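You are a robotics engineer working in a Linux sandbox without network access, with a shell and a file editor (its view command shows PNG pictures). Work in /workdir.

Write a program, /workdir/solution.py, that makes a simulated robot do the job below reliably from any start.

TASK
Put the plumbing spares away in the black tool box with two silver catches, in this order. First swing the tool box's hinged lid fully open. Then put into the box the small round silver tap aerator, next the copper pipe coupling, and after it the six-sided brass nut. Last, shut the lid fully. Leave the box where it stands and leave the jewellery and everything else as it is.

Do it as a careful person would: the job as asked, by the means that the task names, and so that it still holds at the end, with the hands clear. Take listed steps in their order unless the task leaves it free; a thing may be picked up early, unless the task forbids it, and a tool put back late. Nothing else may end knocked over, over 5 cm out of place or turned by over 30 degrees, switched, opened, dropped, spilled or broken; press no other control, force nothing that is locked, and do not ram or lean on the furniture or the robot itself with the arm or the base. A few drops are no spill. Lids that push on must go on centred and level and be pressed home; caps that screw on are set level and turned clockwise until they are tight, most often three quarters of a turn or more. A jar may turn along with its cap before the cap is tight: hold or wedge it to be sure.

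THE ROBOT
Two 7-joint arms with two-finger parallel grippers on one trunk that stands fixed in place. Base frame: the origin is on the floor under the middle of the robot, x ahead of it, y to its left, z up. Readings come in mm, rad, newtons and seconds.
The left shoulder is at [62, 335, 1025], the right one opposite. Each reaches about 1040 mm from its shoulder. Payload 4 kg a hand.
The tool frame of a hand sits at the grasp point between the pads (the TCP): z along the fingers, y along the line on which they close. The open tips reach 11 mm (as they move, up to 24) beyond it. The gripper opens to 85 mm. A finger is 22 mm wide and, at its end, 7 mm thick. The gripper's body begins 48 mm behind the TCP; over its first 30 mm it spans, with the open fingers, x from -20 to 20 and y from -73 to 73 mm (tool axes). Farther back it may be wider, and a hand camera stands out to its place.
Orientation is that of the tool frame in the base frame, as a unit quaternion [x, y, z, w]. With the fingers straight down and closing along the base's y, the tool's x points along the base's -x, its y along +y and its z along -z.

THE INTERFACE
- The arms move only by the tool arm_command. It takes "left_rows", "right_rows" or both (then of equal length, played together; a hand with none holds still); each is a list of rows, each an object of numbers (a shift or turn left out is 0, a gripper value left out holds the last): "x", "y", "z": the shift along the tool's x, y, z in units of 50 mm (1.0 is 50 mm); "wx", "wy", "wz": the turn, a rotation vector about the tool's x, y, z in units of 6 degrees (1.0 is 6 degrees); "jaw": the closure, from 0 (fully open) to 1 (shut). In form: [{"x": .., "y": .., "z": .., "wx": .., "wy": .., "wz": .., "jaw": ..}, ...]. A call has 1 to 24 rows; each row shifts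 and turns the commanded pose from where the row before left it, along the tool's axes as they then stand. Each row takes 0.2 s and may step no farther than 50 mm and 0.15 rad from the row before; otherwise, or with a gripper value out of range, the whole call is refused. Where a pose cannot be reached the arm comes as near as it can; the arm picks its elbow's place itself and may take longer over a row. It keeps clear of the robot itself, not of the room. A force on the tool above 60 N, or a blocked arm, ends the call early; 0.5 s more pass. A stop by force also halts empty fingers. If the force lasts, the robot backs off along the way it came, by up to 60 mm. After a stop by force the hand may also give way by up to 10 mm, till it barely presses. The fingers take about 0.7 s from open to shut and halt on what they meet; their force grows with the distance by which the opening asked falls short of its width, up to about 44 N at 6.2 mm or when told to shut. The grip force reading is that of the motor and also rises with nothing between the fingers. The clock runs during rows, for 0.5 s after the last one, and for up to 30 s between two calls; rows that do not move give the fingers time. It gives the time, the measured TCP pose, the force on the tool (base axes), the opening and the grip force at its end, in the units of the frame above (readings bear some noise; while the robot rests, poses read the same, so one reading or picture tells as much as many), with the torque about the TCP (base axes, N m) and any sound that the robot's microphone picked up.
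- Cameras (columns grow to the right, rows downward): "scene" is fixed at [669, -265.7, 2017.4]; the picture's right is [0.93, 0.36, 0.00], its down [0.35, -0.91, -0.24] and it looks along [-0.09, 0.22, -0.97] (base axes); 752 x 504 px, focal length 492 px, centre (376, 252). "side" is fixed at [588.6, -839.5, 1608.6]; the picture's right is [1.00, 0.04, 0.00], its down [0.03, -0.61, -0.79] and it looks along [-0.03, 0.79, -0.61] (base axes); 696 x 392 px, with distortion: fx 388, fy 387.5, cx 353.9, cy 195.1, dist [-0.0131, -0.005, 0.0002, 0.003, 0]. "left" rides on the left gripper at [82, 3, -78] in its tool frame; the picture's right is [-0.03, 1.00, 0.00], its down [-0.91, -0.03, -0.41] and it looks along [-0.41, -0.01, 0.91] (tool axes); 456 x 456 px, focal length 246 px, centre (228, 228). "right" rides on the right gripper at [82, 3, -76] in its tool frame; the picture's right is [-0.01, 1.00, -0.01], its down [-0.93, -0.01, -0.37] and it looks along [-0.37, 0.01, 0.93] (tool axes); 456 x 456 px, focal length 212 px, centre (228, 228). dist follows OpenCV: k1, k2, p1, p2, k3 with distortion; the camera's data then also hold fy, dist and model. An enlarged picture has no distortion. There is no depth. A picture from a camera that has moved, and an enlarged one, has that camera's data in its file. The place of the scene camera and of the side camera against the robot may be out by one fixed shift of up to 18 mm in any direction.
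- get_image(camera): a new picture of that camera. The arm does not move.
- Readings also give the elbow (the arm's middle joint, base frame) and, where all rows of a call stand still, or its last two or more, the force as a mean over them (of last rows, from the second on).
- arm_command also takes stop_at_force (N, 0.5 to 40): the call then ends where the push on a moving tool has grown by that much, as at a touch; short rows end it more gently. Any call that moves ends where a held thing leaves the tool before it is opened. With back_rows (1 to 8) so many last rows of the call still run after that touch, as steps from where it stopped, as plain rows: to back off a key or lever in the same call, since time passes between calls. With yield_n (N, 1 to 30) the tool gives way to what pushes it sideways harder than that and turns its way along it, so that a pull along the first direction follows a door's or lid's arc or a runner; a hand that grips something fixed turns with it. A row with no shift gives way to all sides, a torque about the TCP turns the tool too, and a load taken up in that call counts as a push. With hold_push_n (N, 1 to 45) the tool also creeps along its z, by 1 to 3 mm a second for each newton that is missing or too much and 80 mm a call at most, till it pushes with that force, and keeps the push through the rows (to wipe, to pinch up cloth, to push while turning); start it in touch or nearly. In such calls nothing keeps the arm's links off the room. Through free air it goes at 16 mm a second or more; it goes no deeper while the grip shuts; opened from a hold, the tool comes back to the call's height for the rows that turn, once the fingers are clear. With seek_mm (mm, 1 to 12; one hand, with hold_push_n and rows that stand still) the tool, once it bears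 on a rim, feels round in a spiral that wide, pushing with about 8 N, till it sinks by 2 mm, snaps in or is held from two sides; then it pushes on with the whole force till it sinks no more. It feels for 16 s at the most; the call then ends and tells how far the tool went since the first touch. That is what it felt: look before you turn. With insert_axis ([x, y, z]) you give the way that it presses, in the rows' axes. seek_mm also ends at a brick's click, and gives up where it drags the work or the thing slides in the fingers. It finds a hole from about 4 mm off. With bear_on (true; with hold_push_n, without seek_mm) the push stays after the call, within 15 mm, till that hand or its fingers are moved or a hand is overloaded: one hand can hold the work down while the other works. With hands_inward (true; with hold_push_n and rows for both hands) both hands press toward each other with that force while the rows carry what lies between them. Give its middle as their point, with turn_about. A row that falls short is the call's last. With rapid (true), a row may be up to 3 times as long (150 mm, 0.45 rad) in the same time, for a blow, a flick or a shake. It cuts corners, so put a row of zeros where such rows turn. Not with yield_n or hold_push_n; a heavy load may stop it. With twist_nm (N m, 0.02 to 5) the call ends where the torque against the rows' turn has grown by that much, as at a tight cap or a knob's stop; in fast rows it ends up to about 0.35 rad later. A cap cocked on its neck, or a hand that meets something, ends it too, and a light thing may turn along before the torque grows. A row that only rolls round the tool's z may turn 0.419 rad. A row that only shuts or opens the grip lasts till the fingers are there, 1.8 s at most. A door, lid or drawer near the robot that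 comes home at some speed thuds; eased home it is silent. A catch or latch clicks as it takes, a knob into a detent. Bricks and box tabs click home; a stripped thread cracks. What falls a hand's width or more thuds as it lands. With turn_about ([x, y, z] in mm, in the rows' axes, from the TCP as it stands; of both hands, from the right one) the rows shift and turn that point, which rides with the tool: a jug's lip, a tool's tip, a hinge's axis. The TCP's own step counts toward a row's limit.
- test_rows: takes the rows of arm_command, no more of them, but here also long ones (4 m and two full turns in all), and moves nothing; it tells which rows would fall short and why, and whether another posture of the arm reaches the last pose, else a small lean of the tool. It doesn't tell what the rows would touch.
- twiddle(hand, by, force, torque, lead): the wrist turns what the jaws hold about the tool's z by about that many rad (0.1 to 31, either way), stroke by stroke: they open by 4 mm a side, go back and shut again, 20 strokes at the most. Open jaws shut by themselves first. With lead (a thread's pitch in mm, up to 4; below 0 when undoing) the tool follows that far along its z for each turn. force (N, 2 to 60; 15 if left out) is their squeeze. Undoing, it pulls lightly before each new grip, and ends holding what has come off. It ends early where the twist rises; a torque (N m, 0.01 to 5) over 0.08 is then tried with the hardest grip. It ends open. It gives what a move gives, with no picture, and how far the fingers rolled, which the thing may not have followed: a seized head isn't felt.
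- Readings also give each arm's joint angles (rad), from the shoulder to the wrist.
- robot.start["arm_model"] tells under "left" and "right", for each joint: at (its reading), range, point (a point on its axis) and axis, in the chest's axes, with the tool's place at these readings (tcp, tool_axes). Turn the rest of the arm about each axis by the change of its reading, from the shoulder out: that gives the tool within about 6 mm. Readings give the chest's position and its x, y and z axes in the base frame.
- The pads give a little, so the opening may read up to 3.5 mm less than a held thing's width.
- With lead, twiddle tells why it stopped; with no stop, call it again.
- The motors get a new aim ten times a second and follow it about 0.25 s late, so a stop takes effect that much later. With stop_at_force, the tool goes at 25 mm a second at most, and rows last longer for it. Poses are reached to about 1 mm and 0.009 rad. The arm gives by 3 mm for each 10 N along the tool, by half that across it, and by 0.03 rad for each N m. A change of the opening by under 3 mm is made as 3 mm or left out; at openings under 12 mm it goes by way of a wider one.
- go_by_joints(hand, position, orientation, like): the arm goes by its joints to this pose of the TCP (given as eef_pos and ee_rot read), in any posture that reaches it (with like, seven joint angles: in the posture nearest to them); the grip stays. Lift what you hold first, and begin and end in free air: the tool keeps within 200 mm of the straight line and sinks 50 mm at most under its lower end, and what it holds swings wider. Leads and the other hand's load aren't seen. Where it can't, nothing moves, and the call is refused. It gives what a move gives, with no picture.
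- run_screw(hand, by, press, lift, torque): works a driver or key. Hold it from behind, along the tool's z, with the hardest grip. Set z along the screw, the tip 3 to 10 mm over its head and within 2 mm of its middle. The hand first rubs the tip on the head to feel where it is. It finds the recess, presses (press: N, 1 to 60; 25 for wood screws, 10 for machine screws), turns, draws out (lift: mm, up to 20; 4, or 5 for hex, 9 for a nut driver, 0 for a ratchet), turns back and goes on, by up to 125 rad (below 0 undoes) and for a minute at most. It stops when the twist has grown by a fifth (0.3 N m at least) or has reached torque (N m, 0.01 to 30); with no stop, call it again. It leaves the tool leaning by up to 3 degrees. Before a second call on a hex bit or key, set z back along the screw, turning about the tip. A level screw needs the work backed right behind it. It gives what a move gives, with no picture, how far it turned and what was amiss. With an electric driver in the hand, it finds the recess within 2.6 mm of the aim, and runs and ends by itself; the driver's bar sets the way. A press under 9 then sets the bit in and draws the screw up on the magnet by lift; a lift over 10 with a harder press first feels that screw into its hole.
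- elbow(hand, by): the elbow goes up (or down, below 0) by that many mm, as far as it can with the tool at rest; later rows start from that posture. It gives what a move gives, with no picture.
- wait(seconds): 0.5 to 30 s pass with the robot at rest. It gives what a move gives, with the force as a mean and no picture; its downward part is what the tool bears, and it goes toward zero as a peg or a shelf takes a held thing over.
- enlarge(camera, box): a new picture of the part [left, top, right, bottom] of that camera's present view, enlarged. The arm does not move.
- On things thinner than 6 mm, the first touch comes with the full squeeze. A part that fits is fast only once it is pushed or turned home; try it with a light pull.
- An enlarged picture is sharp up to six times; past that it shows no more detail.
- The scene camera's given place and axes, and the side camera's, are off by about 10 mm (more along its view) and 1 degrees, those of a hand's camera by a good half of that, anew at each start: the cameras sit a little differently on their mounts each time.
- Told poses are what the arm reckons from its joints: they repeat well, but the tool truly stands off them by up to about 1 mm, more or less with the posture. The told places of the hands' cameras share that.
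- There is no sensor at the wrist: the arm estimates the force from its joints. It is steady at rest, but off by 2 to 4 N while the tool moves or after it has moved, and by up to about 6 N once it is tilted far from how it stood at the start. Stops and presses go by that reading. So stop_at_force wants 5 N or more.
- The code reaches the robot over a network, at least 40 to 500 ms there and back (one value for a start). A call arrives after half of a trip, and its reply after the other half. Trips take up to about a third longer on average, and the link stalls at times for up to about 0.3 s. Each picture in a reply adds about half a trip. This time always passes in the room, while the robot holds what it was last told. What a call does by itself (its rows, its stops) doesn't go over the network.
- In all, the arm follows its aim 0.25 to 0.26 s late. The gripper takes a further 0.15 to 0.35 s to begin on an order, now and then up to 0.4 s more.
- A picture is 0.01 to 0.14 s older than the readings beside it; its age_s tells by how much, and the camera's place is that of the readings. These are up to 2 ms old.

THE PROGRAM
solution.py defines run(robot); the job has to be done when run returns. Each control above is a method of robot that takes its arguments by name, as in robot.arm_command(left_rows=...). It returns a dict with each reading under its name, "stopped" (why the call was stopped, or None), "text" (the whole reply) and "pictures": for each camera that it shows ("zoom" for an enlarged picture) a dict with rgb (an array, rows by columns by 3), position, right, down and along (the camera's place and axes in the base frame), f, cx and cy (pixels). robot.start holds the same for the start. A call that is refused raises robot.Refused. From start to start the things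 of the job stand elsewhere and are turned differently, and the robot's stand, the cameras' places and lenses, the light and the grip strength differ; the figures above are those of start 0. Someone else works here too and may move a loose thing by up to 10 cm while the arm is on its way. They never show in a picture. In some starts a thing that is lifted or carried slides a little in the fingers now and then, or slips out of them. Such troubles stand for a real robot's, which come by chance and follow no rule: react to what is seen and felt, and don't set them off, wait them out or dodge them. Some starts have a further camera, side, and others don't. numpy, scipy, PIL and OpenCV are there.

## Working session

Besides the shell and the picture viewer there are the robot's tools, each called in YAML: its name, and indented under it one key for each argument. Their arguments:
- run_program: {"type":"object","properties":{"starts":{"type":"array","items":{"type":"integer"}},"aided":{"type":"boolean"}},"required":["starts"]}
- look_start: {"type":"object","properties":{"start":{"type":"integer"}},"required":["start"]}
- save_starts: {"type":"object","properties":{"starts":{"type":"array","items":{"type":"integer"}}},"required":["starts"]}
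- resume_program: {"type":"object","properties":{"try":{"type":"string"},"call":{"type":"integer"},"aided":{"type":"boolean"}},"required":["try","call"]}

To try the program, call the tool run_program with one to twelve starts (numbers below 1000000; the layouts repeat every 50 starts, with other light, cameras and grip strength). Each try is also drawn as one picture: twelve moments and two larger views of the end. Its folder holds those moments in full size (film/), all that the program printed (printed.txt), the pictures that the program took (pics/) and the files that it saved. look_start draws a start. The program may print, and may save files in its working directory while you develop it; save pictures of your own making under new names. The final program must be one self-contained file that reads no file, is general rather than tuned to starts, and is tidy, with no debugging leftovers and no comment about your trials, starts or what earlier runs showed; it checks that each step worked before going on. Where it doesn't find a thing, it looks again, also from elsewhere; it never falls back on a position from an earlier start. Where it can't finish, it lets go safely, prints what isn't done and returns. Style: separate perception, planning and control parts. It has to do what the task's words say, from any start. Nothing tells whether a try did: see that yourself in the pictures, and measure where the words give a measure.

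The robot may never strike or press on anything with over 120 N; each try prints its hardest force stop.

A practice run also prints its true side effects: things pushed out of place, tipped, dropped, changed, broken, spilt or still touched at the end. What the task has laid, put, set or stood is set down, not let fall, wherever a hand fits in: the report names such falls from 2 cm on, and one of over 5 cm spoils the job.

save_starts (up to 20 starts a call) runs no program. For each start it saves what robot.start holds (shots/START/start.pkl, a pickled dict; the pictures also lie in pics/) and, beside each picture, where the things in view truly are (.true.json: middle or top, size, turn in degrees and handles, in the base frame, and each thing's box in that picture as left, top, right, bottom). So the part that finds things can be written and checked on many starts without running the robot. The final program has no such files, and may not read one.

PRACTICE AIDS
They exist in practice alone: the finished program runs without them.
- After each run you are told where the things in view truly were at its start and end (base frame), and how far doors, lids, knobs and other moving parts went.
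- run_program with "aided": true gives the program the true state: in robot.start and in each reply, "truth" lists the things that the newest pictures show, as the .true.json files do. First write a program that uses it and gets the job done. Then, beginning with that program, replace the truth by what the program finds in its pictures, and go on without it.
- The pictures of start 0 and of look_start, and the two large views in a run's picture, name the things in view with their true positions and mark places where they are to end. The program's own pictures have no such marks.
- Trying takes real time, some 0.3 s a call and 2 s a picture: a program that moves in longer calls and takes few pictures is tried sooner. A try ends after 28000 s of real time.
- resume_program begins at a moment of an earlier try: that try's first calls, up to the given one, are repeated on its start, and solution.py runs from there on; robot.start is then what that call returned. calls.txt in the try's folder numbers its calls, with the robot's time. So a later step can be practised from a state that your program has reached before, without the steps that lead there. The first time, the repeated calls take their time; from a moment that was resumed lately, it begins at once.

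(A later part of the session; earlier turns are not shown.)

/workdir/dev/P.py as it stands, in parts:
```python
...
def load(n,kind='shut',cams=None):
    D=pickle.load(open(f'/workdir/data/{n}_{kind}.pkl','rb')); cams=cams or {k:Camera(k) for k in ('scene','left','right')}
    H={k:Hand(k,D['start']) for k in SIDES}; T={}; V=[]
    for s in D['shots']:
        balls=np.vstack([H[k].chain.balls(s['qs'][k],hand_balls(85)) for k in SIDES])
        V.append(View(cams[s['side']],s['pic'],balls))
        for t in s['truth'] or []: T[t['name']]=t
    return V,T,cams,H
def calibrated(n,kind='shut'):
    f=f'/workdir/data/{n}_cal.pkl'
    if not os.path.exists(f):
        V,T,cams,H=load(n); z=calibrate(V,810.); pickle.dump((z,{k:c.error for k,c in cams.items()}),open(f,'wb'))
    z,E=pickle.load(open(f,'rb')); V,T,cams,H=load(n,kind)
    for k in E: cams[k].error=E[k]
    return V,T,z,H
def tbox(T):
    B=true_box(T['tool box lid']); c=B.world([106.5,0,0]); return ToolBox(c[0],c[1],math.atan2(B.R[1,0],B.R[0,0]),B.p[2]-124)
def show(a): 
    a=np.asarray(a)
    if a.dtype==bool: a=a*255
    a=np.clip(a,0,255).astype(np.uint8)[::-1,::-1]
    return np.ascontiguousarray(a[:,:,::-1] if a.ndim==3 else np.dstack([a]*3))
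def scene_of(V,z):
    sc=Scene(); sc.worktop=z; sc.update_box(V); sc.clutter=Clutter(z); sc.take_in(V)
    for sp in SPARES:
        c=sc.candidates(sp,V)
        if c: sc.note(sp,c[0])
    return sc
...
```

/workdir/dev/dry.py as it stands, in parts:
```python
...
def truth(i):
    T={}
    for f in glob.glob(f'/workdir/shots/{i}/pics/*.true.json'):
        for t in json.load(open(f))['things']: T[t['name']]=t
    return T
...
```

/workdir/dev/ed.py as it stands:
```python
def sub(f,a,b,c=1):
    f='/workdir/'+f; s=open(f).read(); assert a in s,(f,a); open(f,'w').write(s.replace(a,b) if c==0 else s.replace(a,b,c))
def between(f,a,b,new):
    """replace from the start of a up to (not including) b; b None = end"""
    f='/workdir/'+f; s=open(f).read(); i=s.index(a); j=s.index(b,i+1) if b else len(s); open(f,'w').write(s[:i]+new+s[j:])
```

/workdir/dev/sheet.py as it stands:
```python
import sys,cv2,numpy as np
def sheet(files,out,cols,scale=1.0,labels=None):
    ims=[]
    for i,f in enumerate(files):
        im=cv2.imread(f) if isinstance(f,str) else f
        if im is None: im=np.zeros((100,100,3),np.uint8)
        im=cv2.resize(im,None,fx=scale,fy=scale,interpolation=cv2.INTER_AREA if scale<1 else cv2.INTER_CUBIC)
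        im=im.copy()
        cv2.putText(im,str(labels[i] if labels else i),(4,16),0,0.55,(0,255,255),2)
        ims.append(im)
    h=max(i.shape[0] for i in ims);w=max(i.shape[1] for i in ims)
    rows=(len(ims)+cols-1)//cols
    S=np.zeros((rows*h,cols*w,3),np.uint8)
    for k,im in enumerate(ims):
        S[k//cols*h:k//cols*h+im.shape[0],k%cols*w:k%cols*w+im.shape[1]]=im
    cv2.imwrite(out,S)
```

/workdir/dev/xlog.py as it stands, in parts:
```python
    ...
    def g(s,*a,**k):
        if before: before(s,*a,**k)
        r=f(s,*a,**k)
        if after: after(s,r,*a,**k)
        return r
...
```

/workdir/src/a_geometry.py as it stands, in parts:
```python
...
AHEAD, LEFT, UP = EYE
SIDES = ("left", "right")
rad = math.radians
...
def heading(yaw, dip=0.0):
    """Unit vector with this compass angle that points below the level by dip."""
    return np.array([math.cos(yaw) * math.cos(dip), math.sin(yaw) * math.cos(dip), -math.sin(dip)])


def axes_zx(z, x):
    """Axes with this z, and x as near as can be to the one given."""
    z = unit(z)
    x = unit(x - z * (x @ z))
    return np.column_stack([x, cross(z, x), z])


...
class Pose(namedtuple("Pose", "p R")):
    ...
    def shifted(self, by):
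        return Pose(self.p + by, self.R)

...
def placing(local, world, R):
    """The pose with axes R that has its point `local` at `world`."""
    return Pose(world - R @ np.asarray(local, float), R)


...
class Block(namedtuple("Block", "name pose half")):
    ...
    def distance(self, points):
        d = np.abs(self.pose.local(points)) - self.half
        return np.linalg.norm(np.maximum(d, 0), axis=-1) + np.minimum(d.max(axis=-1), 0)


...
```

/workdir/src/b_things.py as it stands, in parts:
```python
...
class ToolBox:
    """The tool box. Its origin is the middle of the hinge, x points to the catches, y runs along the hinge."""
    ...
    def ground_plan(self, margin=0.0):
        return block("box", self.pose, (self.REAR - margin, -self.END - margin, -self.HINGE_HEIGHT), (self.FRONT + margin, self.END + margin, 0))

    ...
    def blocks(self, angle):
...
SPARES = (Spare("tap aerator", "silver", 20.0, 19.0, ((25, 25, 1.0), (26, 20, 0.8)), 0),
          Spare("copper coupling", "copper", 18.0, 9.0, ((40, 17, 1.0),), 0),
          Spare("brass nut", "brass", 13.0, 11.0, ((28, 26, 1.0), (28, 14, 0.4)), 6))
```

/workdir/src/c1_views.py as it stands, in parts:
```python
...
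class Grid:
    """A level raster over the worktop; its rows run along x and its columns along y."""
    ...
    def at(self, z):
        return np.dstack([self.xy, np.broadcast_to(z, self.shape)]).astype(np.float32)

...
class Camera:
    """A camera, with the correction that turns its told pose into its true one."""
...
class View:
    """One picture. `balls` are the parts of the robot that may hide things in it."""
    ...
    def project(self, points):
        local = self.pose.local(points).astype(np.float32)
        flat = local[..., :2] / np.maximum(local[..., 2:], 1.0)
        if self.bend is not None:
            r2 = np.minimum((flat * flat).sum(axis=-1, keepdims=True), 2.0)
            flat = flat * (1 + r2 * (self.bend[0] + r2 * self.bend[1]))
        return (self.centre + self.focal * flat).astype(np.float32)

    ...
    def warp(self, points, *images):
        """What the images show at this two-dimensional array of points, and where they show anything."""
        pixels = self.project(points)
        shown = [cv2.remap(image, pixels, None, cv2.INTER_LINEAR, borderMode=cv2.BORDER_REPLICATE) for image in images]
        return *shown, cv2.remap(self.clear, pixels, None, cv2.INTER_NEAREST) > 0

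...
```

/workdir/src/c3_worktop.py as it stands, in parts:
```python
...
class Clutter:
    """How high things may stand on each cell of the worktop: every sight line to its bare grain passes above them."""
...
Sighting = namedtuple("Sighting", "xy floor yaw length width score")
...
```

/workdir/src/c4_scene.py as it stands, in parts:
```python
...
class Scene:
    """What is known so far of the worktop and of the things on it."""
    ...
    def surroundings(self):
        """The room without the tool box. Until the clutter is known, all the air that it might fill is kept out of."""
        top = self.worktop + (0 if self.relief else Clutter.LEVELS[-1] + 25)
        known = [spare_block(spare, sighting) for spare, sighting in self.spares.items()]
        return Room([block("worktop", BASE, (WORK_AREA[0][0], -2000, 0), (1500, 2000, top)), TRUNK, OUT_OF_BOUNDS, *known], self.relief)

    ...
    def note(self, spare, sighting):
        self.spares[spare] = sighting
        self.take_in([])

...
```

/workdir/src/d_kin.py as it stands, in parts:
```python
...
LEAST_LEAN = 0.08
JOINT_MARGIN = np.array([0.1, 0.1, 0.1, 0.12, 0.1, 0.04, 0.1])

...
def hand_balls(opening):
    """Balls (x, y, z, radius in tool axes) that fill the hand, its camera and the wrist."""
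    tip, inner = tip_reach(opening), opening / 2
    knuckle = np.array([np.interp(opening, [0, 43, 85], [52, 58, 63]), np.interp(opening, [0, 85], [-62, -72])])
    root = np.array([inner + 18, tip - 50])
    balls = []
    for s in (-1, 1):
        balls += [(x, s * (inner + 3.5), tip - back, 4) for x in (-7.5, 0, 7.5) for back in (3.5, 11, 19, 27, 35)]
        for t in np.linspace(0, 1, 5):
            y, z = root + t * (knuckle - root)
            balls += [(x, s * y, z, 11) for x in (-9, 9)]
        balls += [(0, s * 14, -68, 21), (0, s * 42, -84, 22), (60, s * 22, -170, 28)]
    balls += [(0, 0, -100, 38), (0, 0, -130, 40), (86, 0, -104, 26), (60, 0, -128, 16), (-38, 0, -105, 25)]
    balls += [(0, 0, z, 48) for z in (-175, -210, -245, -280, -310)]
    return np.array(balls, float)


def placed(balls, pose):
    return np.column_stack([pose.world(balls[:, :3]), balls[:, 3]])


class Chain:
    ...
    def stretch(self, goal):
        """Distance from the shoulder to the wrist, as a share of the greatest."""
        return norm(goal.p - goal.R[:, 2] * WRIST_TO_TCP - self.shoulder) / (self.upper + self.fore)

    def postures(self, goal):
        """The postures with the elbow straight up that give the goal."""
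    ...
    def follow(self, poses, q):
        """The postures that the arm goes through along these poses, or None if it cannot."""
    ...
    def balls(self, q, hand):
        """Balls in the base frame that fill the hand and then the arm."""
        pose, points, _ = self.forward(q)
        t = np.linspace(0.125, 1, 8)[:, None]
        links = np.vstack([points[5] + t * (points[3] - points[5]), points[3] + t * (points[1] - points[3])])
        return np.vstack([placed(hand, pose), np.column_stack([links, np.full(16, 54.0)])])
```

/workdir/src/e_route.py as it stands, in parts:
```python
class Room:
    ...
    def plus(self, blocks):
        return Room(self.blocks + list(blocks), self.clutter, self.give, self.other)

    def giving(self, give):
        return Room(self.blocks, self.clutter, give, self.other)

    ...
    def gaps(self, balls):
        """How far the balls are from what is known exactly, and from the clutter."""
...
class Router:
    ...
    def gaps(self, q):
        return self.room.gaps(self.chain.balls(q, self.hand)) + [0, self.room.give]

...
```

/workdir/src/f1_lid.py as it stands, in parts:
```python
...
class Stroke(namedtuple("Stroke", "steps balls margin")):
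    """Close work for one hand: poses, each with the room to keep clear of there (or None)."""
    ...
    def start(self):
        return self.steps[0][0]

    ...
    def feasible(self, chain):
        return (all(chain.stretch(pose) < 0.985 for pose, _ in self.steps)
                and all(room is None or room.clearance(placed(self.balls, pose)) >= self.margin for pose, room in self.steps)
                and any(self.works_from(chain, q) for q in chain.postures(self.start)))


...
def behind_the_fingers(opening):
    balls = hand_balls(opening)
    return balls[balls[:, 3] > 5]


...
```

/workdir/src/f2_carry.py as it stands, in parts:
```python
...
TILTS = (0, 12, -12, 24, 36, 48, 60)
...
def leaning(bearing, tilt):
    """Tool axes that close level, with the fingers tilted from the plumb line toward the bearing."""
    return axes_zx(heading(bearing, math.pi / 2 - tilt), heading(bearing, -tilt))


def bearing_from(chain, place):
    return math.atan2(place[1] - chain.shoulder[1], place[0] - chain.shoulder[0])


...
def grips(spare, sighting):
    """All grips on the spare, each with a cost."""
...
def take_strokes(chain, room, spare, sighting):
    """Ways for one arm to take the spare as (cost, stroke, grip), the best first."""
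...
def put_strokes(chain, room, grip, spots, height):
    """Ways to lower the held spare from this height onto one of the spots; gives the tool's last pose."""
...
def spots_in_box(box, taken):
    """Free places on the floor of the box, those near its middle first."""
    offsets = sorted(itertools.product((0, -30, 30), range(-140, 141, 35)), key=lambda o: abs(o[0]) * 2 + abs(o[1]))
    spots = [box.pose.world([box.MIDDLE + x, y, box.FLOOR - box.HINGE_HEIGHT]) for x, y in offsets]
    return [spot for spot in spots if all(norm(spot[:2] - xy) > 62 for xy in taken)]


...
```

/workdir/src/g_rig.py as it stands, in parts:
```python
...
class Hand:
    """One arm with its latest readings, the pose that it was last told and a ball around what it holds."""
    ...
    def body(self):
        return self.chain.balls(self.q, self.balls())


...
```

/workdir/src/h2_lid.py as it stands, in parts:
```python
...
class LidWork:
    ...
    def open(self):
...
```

View /workdir/view/s.png

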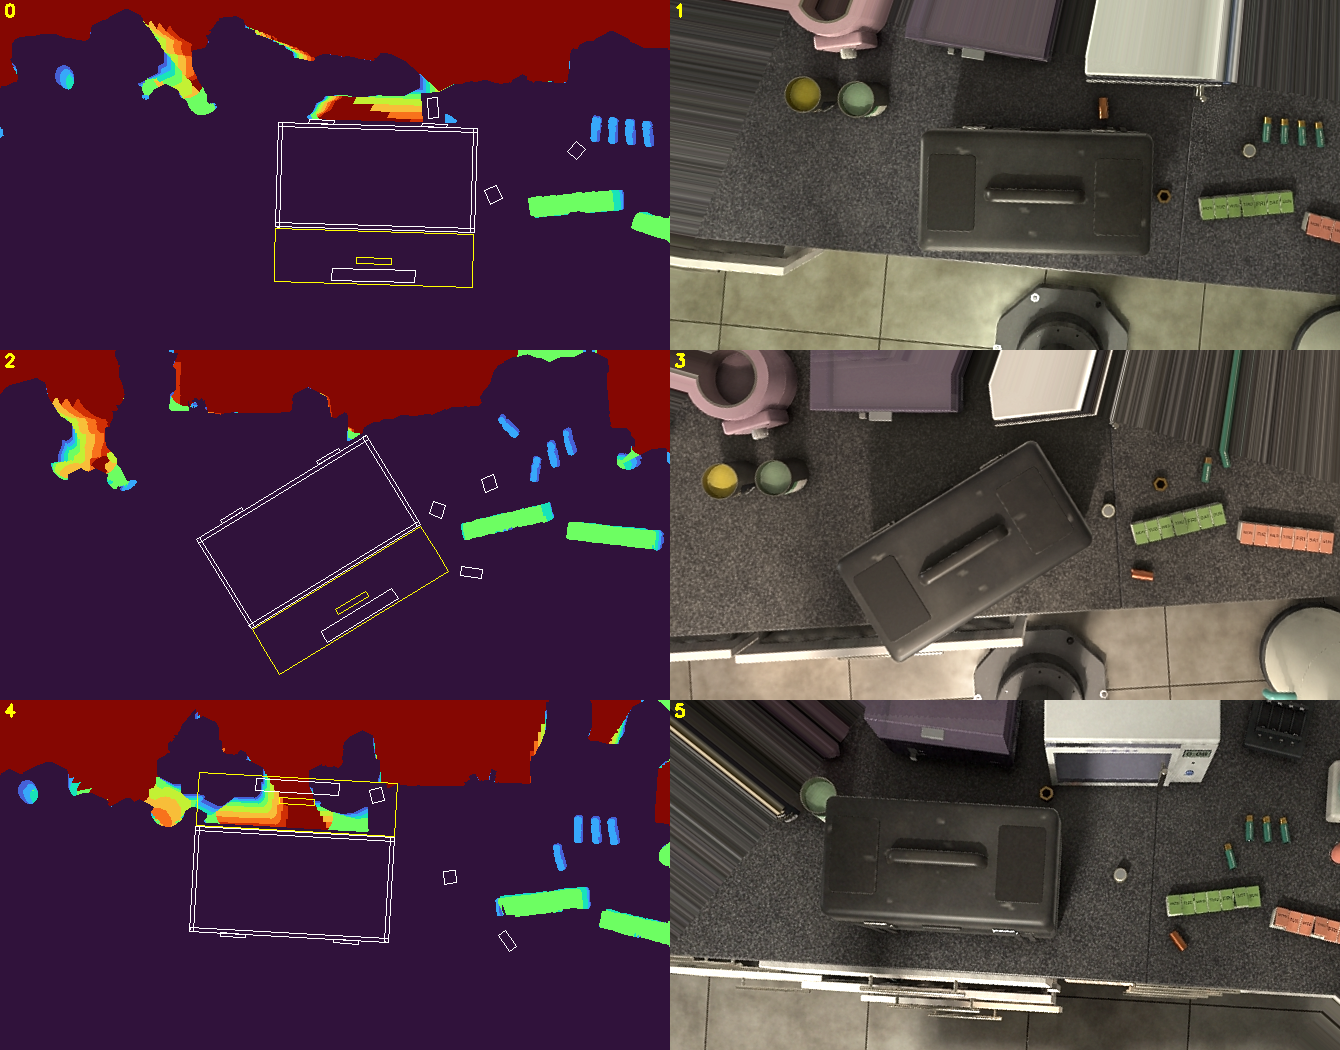

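```bash
cd /workdir/dev && cat > /tmp/v.py <<'E'
import sys; sys.path.insert(0,'/workdir/dev')
from P import *
import collections
def why(chain,stroke):
    if max(chain.stretch(p) for p,_ in stroke.steps)>=.985: return 'stretch'
    for p,room in stroke.steps:
        b=placed(stroke.balls,p); g=room.gaps(b)
        if g[0]<stroke.margin:
            k=min(room.blocks,key=lambda B:(B.distance(b[:,:3])-b[:,3]).min()); return 'hand '+k.name
        if g[1]+room.give<stroke.margin: return 'hand clutter'
    Q=chain.postures(stroke.start)
    if not Q: return 'no posture'
    if not any(chain.follow([p for p,_ in stroke.steps],q) for q in Q): return 'follow'
    return 'ok' if stroke.feasible(chain) else 'arm'
f0=Stroke.feasible
for n in (51,65):
    V,T,z,H=calibrated(n); sc=scene_of(V,z); ch=H['right'].chain; room=sc.surroundings().plus(sc.box.blocks(ToolBox.OPEN)).giving(30)
    _,_,grip=next(take_strokes(ch,room,SPARES[0],sc.spares[SPARES[0]])); C=collections.defaultdict(collections.Counter)
    for spot,twist,tilt in itertools.product(spots_in_box(sc.box,[]),range(-100,101,20),TILTS):
        pose=placing(grip.load[:3],spot+UP*grip.lift,leaning(bearing_from(ch,spot)+rad(twist),rad(tilt)))
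        C[tilt][why(ch,Stroke([(pose.shifted(UP*u),room) for u in (165,80,0)],behind_the_fingers(45),10.))]+=1
    print(n,{k:dict(v) for k,v in C.items()})
print(H['right'].chain.low,H['right'].chain.high,H['right'].chain.shoulder)
E
python /tmp/v.py
```

```text
51 {0: {'stretch': 278, 'hand box': 19}, 12: {'stretch': 221, 'arm': 16, 'hand box': 60}, -12: {'stretch': 291, 'hand box': 6}, 24: {'stretch': 147, 'hand lid': 85, 'arm': 36, 'hand box': 29}, 36: {'stretch': 112, 'hand lid': 138, 'hand box': 33, 'arm': 14}, 48: {'stretch': 102, 'hand lid': 149, 'hand box': 37, 'arm': 9}, 60: {'stretch': 94, 'hand lid': 154, 'hand box': 46, 'arm': 3}}
65 {0: {'stretch': 297}, 12: {'stretch': 297}, -12: {'stretch': 297}, 24: {'stretch': 231, 'hand lid': 63, 'hand box': 3}, 36: {'stretch': 160, 'hand lid': 137}, 48: {'stretch': 136, 'hand lid': 161}, 60: {'stretch': 126, 'hand lid': 168, 'hand box': 3}}
[-3.05 -2.2  -3.05  0.03 -3.05 -2.04 -3.05] [3.05 2.2  3.05 2.53 3.05 2.04 3.05] [  59.87 -330.02 1024.7 ]
```

```bash
cd /workdir/dev && cat > /tmp/e.py <<'E'
import sys; sys.path.insert(0,'/workdir/dev')
from ed import *
sub('src/d_kin.py','''    balls += [(0, 0, z, 48) for z in (-175, -210, -245, -280, -310)]''','''    balls += [(0, 0, z, radius) for z, radius in ((-155, 42), (-180, 41), (-205, 38), (-230, 38), (-255, 40), (-280, 44), (-310, 47))]''')
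sub('src/d_kin.py','''        t = np.linspace(0.125, 1, 8)[:, None]
        links = np.vstack([points[5] + t * (points[3] - points[5]), points[3] + t * (points[1] - points[3])])
        return np.vstack([placed(hand, pose), np.column_stack([links, np.full(16, 54.0)])])''','''        links = [np.column_stack([np.linspace(points[a], points[b], len(radii) + 1)[1:], radii]) for a, b, radii in LINKS]
        return np.vstack([placed(hand, pose), *links])''')
sub('src/d_kin.py','JOINT_MARGIN','''LINKS = ((5, 3, (44, 40, 38, 38, 39, 41, 44, 48, 53, 58, 62)), (3, 1, (56, 50, 48, 48, 48, 48, 50, 56, 62)))
JOINT_MARGIN''')
E
python /tmp/e.py; cat > /tmp/v.py <<'E'
import sys; sys.path.insert(0,'/workdir/dev')
from P import *
ims=[]
for n in (50,51,65,79):
    D=pickle.load(open(f'/workdir/data/{n}_shut.pkl','rb')); z,E=pickle.load(open(f'/workdir/data/{n}_cal.pkl','rb')); c=Camera('scene'); c.error=E['scene']
    v=View(c,D['start']['pictures']['scene'],[]); im=cv2.resize(v.rgb[:,:,::-1],None,fx=2,fy=2,interpolation=cv2.INTER_CUBIC); P=[]
    for k in SIDES:
        for *p,r in Hand(k,D['start']).body():
            if r>12:
                s=p-v.pose.p; ring=np.array([heading(a) for a in np.arange(24)*math.pi/12]); u=v.project(p+ring@axes_zx(s,v.pose.R[:,0]).T*r)*2+.5
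                cv2.polylines(im,[u.round().astype(np.int32)],True,(0,0,255)); P.append(u.mean(0))
    x=int(np.clip(np.median(P,0)[0]-450,0,im.shape[1]-900)); ims.append(im[:900,x:x+900])
sheet(ims,'/workdir/view/s.png',2,0.75)
E
python /tmp/v.py
```

```text
(no output)
```

View /workdir/view/s.png

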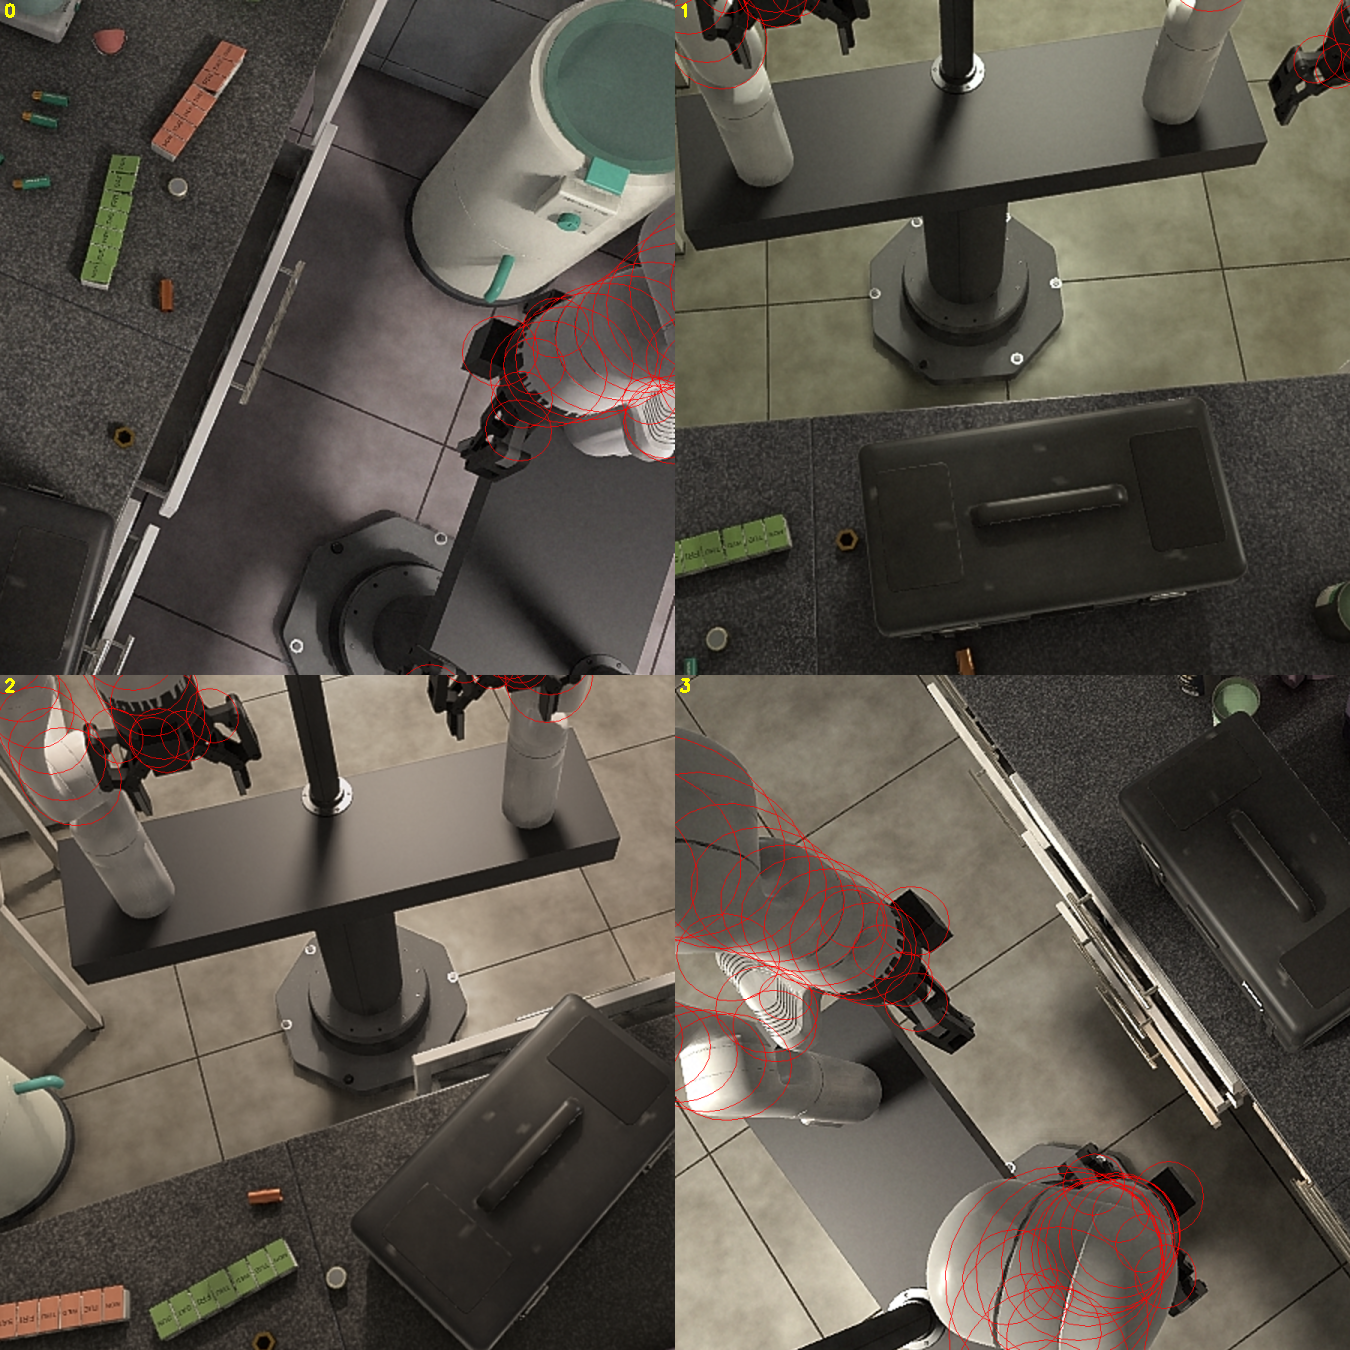

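```bash
cd /workdir/dev && cat >> P.py <<'E'
N3=('scaled tap aerator','copper coupling','brass union nut')
class FR: pass
def truth_scene(n):
    from dry import truth
    T=truth(n); st=pickle.load(open(f'/workdir/shots/{n}/start.pkl','rb')); H={k:Hand(k,st) for k in SIDES}
    sc=Scene(); sc.box=tbox(T); sc.worktop=sc.box.worktop; sc.clutter=Clutter(sc.worktop); sc.clutter.heights[:]=0
    for sp,k in zip(SPARES,N3): sc.note(sp,Sighting(np.array(T[k]['centre'][:2]),sc.worktop,rad(T[k]['yaw']),*T[k]['size'][:2],1))
    return sc,H,T
E
cat > tall.py <<'E'
from P import *
for n in [int(a) for a in sys.argv[1:]] or range(30):
    sc,H,T=truth_scene(n); room=sc.surroundings().plus(sc.box.blocks(ToolBox.OPEN)); out=[]; g=next(grips(SPARES[0],sc.spares[SPARES[0]]))[0]; ok=set()
    for k,h in H.items():
        p=next(put_strokes(h.chain,room,g,spots_in_box(sc.box,[]),165),None)
        ns=sum(next(put_strokes(h.chain,room,g,[s],165),None) is not None for s in spots_in_box(sc.box,[])) if p else 0
        c=[next(take_strokes(h.chain,room,sp,sc.spares[sp]),[-1])[0] for sp in SPARES]; ok|={i for i in range(3) if c[i]>=0 and ns}
        out.append('%s spots %2d take %s'%(k[0],ns,[round(x) for x in c]))
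    print(n,sc.box.centre.round(),round(math.degrees(sc.box.yaw)),*out,'' if len(ok)==3 else 'RELAY')
E
(OMP_NUM_THREADS=1 python tall.py $(seq 0 14) > /tmp/a & OMP_NUM_THREADS=1 python tall.py $(seq 15 29) > /tmp/b; wait); cat /tmp/a /tmp/b
```

```text
0 [782. 196.] -81 l spots 26 take [9, 4, 1] r spots  1 take [0, 3, 1] 
1 [725. -33.] -2 l spots  1 take [-1, -1, -1] r spots  3 take [1, -1, 5] RELAY
2 [728. 195.] 177 l spots 23 take [4, 3, 10] r spots  4 take [2, 3, 2] 
3 [692. 237.] 7 l spots 25 take [2, -1, -1] r spots  1 take [0, 5, 12] 
4 [695. 173.] -86 l spots 26 take [10, 7, 0] r spots  3 take [1, 9, 0] 
5 [599. 212.] -180 l spots 27 take [0, 5, 3] r spots 16 take [0, 0, 2] 
6 [703. 101.] -86 l spots 26 take [3, 7, -1] r spots 12 take [0, 1, 2] 
7 [621. 360.] 91 l spots 26 take [0, 17, 4] r spots  0 take [0, 15, 2] 
8 [743.  96.] 173 l spots 18 take [7, -1, 2] r spots 11 take [0, 34, 1] 
9 [610. 333.] 2 l spots 27 take [-1, 10, 10] r spots  0 take [1, 3, 4] RELAY
10 [682. 194.] 90 l spots 26 take [8, 6, -1] r spots  0 take [2, 4, 2] RELAY
11 [597. 144.] 2 l spots 26 take [3, 2, 15] r spots 16 take [0, 2, 3] 
12 [655. 146.] 169 l spots 27 take [3, -1, 3] r spots 20 take [0, 19, 0] 
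13 [649. 264.] 175 l spots 27 take [0, 9, -1] r spots  5 take [0, 2, 12] 
14 [626. 209.] 3 l spots 26 take [7, 3, 3] r spots  7 take [0, 1, 1] 
15 [714. 102.] 32 l spots 25 take [-1, 12, -1] r spots  0 take [4, 4, 2] RELAY
16 [758. 153.] -167 l spots 21 take [0, 2, 1] r spots  1 take [0, 3, 1] 
17 [712. 130.] 177 l spots 25 take [9, -1, 7] r spots 13 take [2, 11, 1] 
18 [637.  75.] 169 l spots 26 take [3, 6, 10] r spots 26 take [0, 0, 1] 
19 [565. 340.] 15 l spots 27 take [2, 18, 0] r spots  0 take [1, 7, 2] 
20 [748. 189.] 86 l spots 25 take [8, 15, -1] r spots  0 take [0, 3, 5] RELAY
21 [676. 124.] 178 l spots 26 take [1, 7, 3] r spots 17 take [0, 3, 1] 
22 [602. 304.] 2 l spots 27 take [0, 2, 1] r spots  1 take [0, 1, 1] 
23 [624. 173.] 154 l spots 27 take [2, 12, 12] r spots 19 take [0, 2, 5] 
24 [574. 330.] 0 l spots 27 take [0, -1, 0] r spots  0 take [0, 3, 1] RELAY
25 [636. 219.] -171 l spots 26 take [0, 5, -1] r spots 10 take [0, 1, 3] 
26 [602. 154.] 16 l spots 26 take [2, 5, -1] r spots  3 take [0, 1, -1] RELAY
27 [692. 248.] -78 l spots 26 take [0, 16, 0] r spots  1 take [0, 4, 1] 
28 [604. 321.] 16 l spots 26 take [1, 3, 1] r spots  0 take [0, 1, 2] 
29 [711. 134.] 177 l spots 25 take [3, 11, -1] r spots 12 take [1, 1, -1] RELAY
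```

```bash
cd /workdir/dev && cat > /tmp/v.py <<'E'
import sys; sys.path.insert(0,'/workdir/dev')
from P import *
ims=[]; L=(26,8,3,13,12,27)
for n in range(30):
    sc,H,T=truth_scene(n)
    d=[(round(float(sc.box.ground_plan().distance([*s.xy,sc.worktop+60])))) for s in sc.spares.values()]
    print(n,d,end='; ')
for n in L:
    sc,H,T=truth_scene(n); st=pickle.load(open(f'/workdir/shots/{n}/start.pkl','rb')); v=View(Camera('scene'),st['pictures']['scene'],[])
    ims.append(show(v.warp(Grid((400,-520),(1080,520),2).at(sc.worktop),v.rgb)[0]*1.3))
sheet(ims,'/workdir/view/s.png',3,1,L)
E
python /tmp/v.py
```

```text
0 [451, 301, 105]; 1 [201, 39, 37]; 2 [95, 46, 185]; 3 [302, 171, 79]; 4 [422, 94, 173]; 5 [204, 230, 47]; 6 [209, 150, 385]; 7 [190, 97, 316]; 8 [192, 26, 130]; 9 [392, 172, 212]; 10 [146, 125, 365]; 11 [142, 226, 55]; 12 [379, 107, 301]; 13 [241, 140, 106]; 14 [194, 133, 131]; 15 [45, 140, 161]; 16 [86, 196, 99]; 17 [66, 74, 197]; 18 [85, 186, 179]; 19 [259, 267, 219]; 20 [508, 166, 138]; 21 [80, 176, 239]; 22 [225, 252, 271]; 23 [208, 199, 130]; 24 [205, 181, 182]; 25 [152, 133, 318]; 26 [261, 119, 84]; 27 [97, 389, 136]; 28 [245, 134, 101]; 29 [115, 238, 83]; 
```

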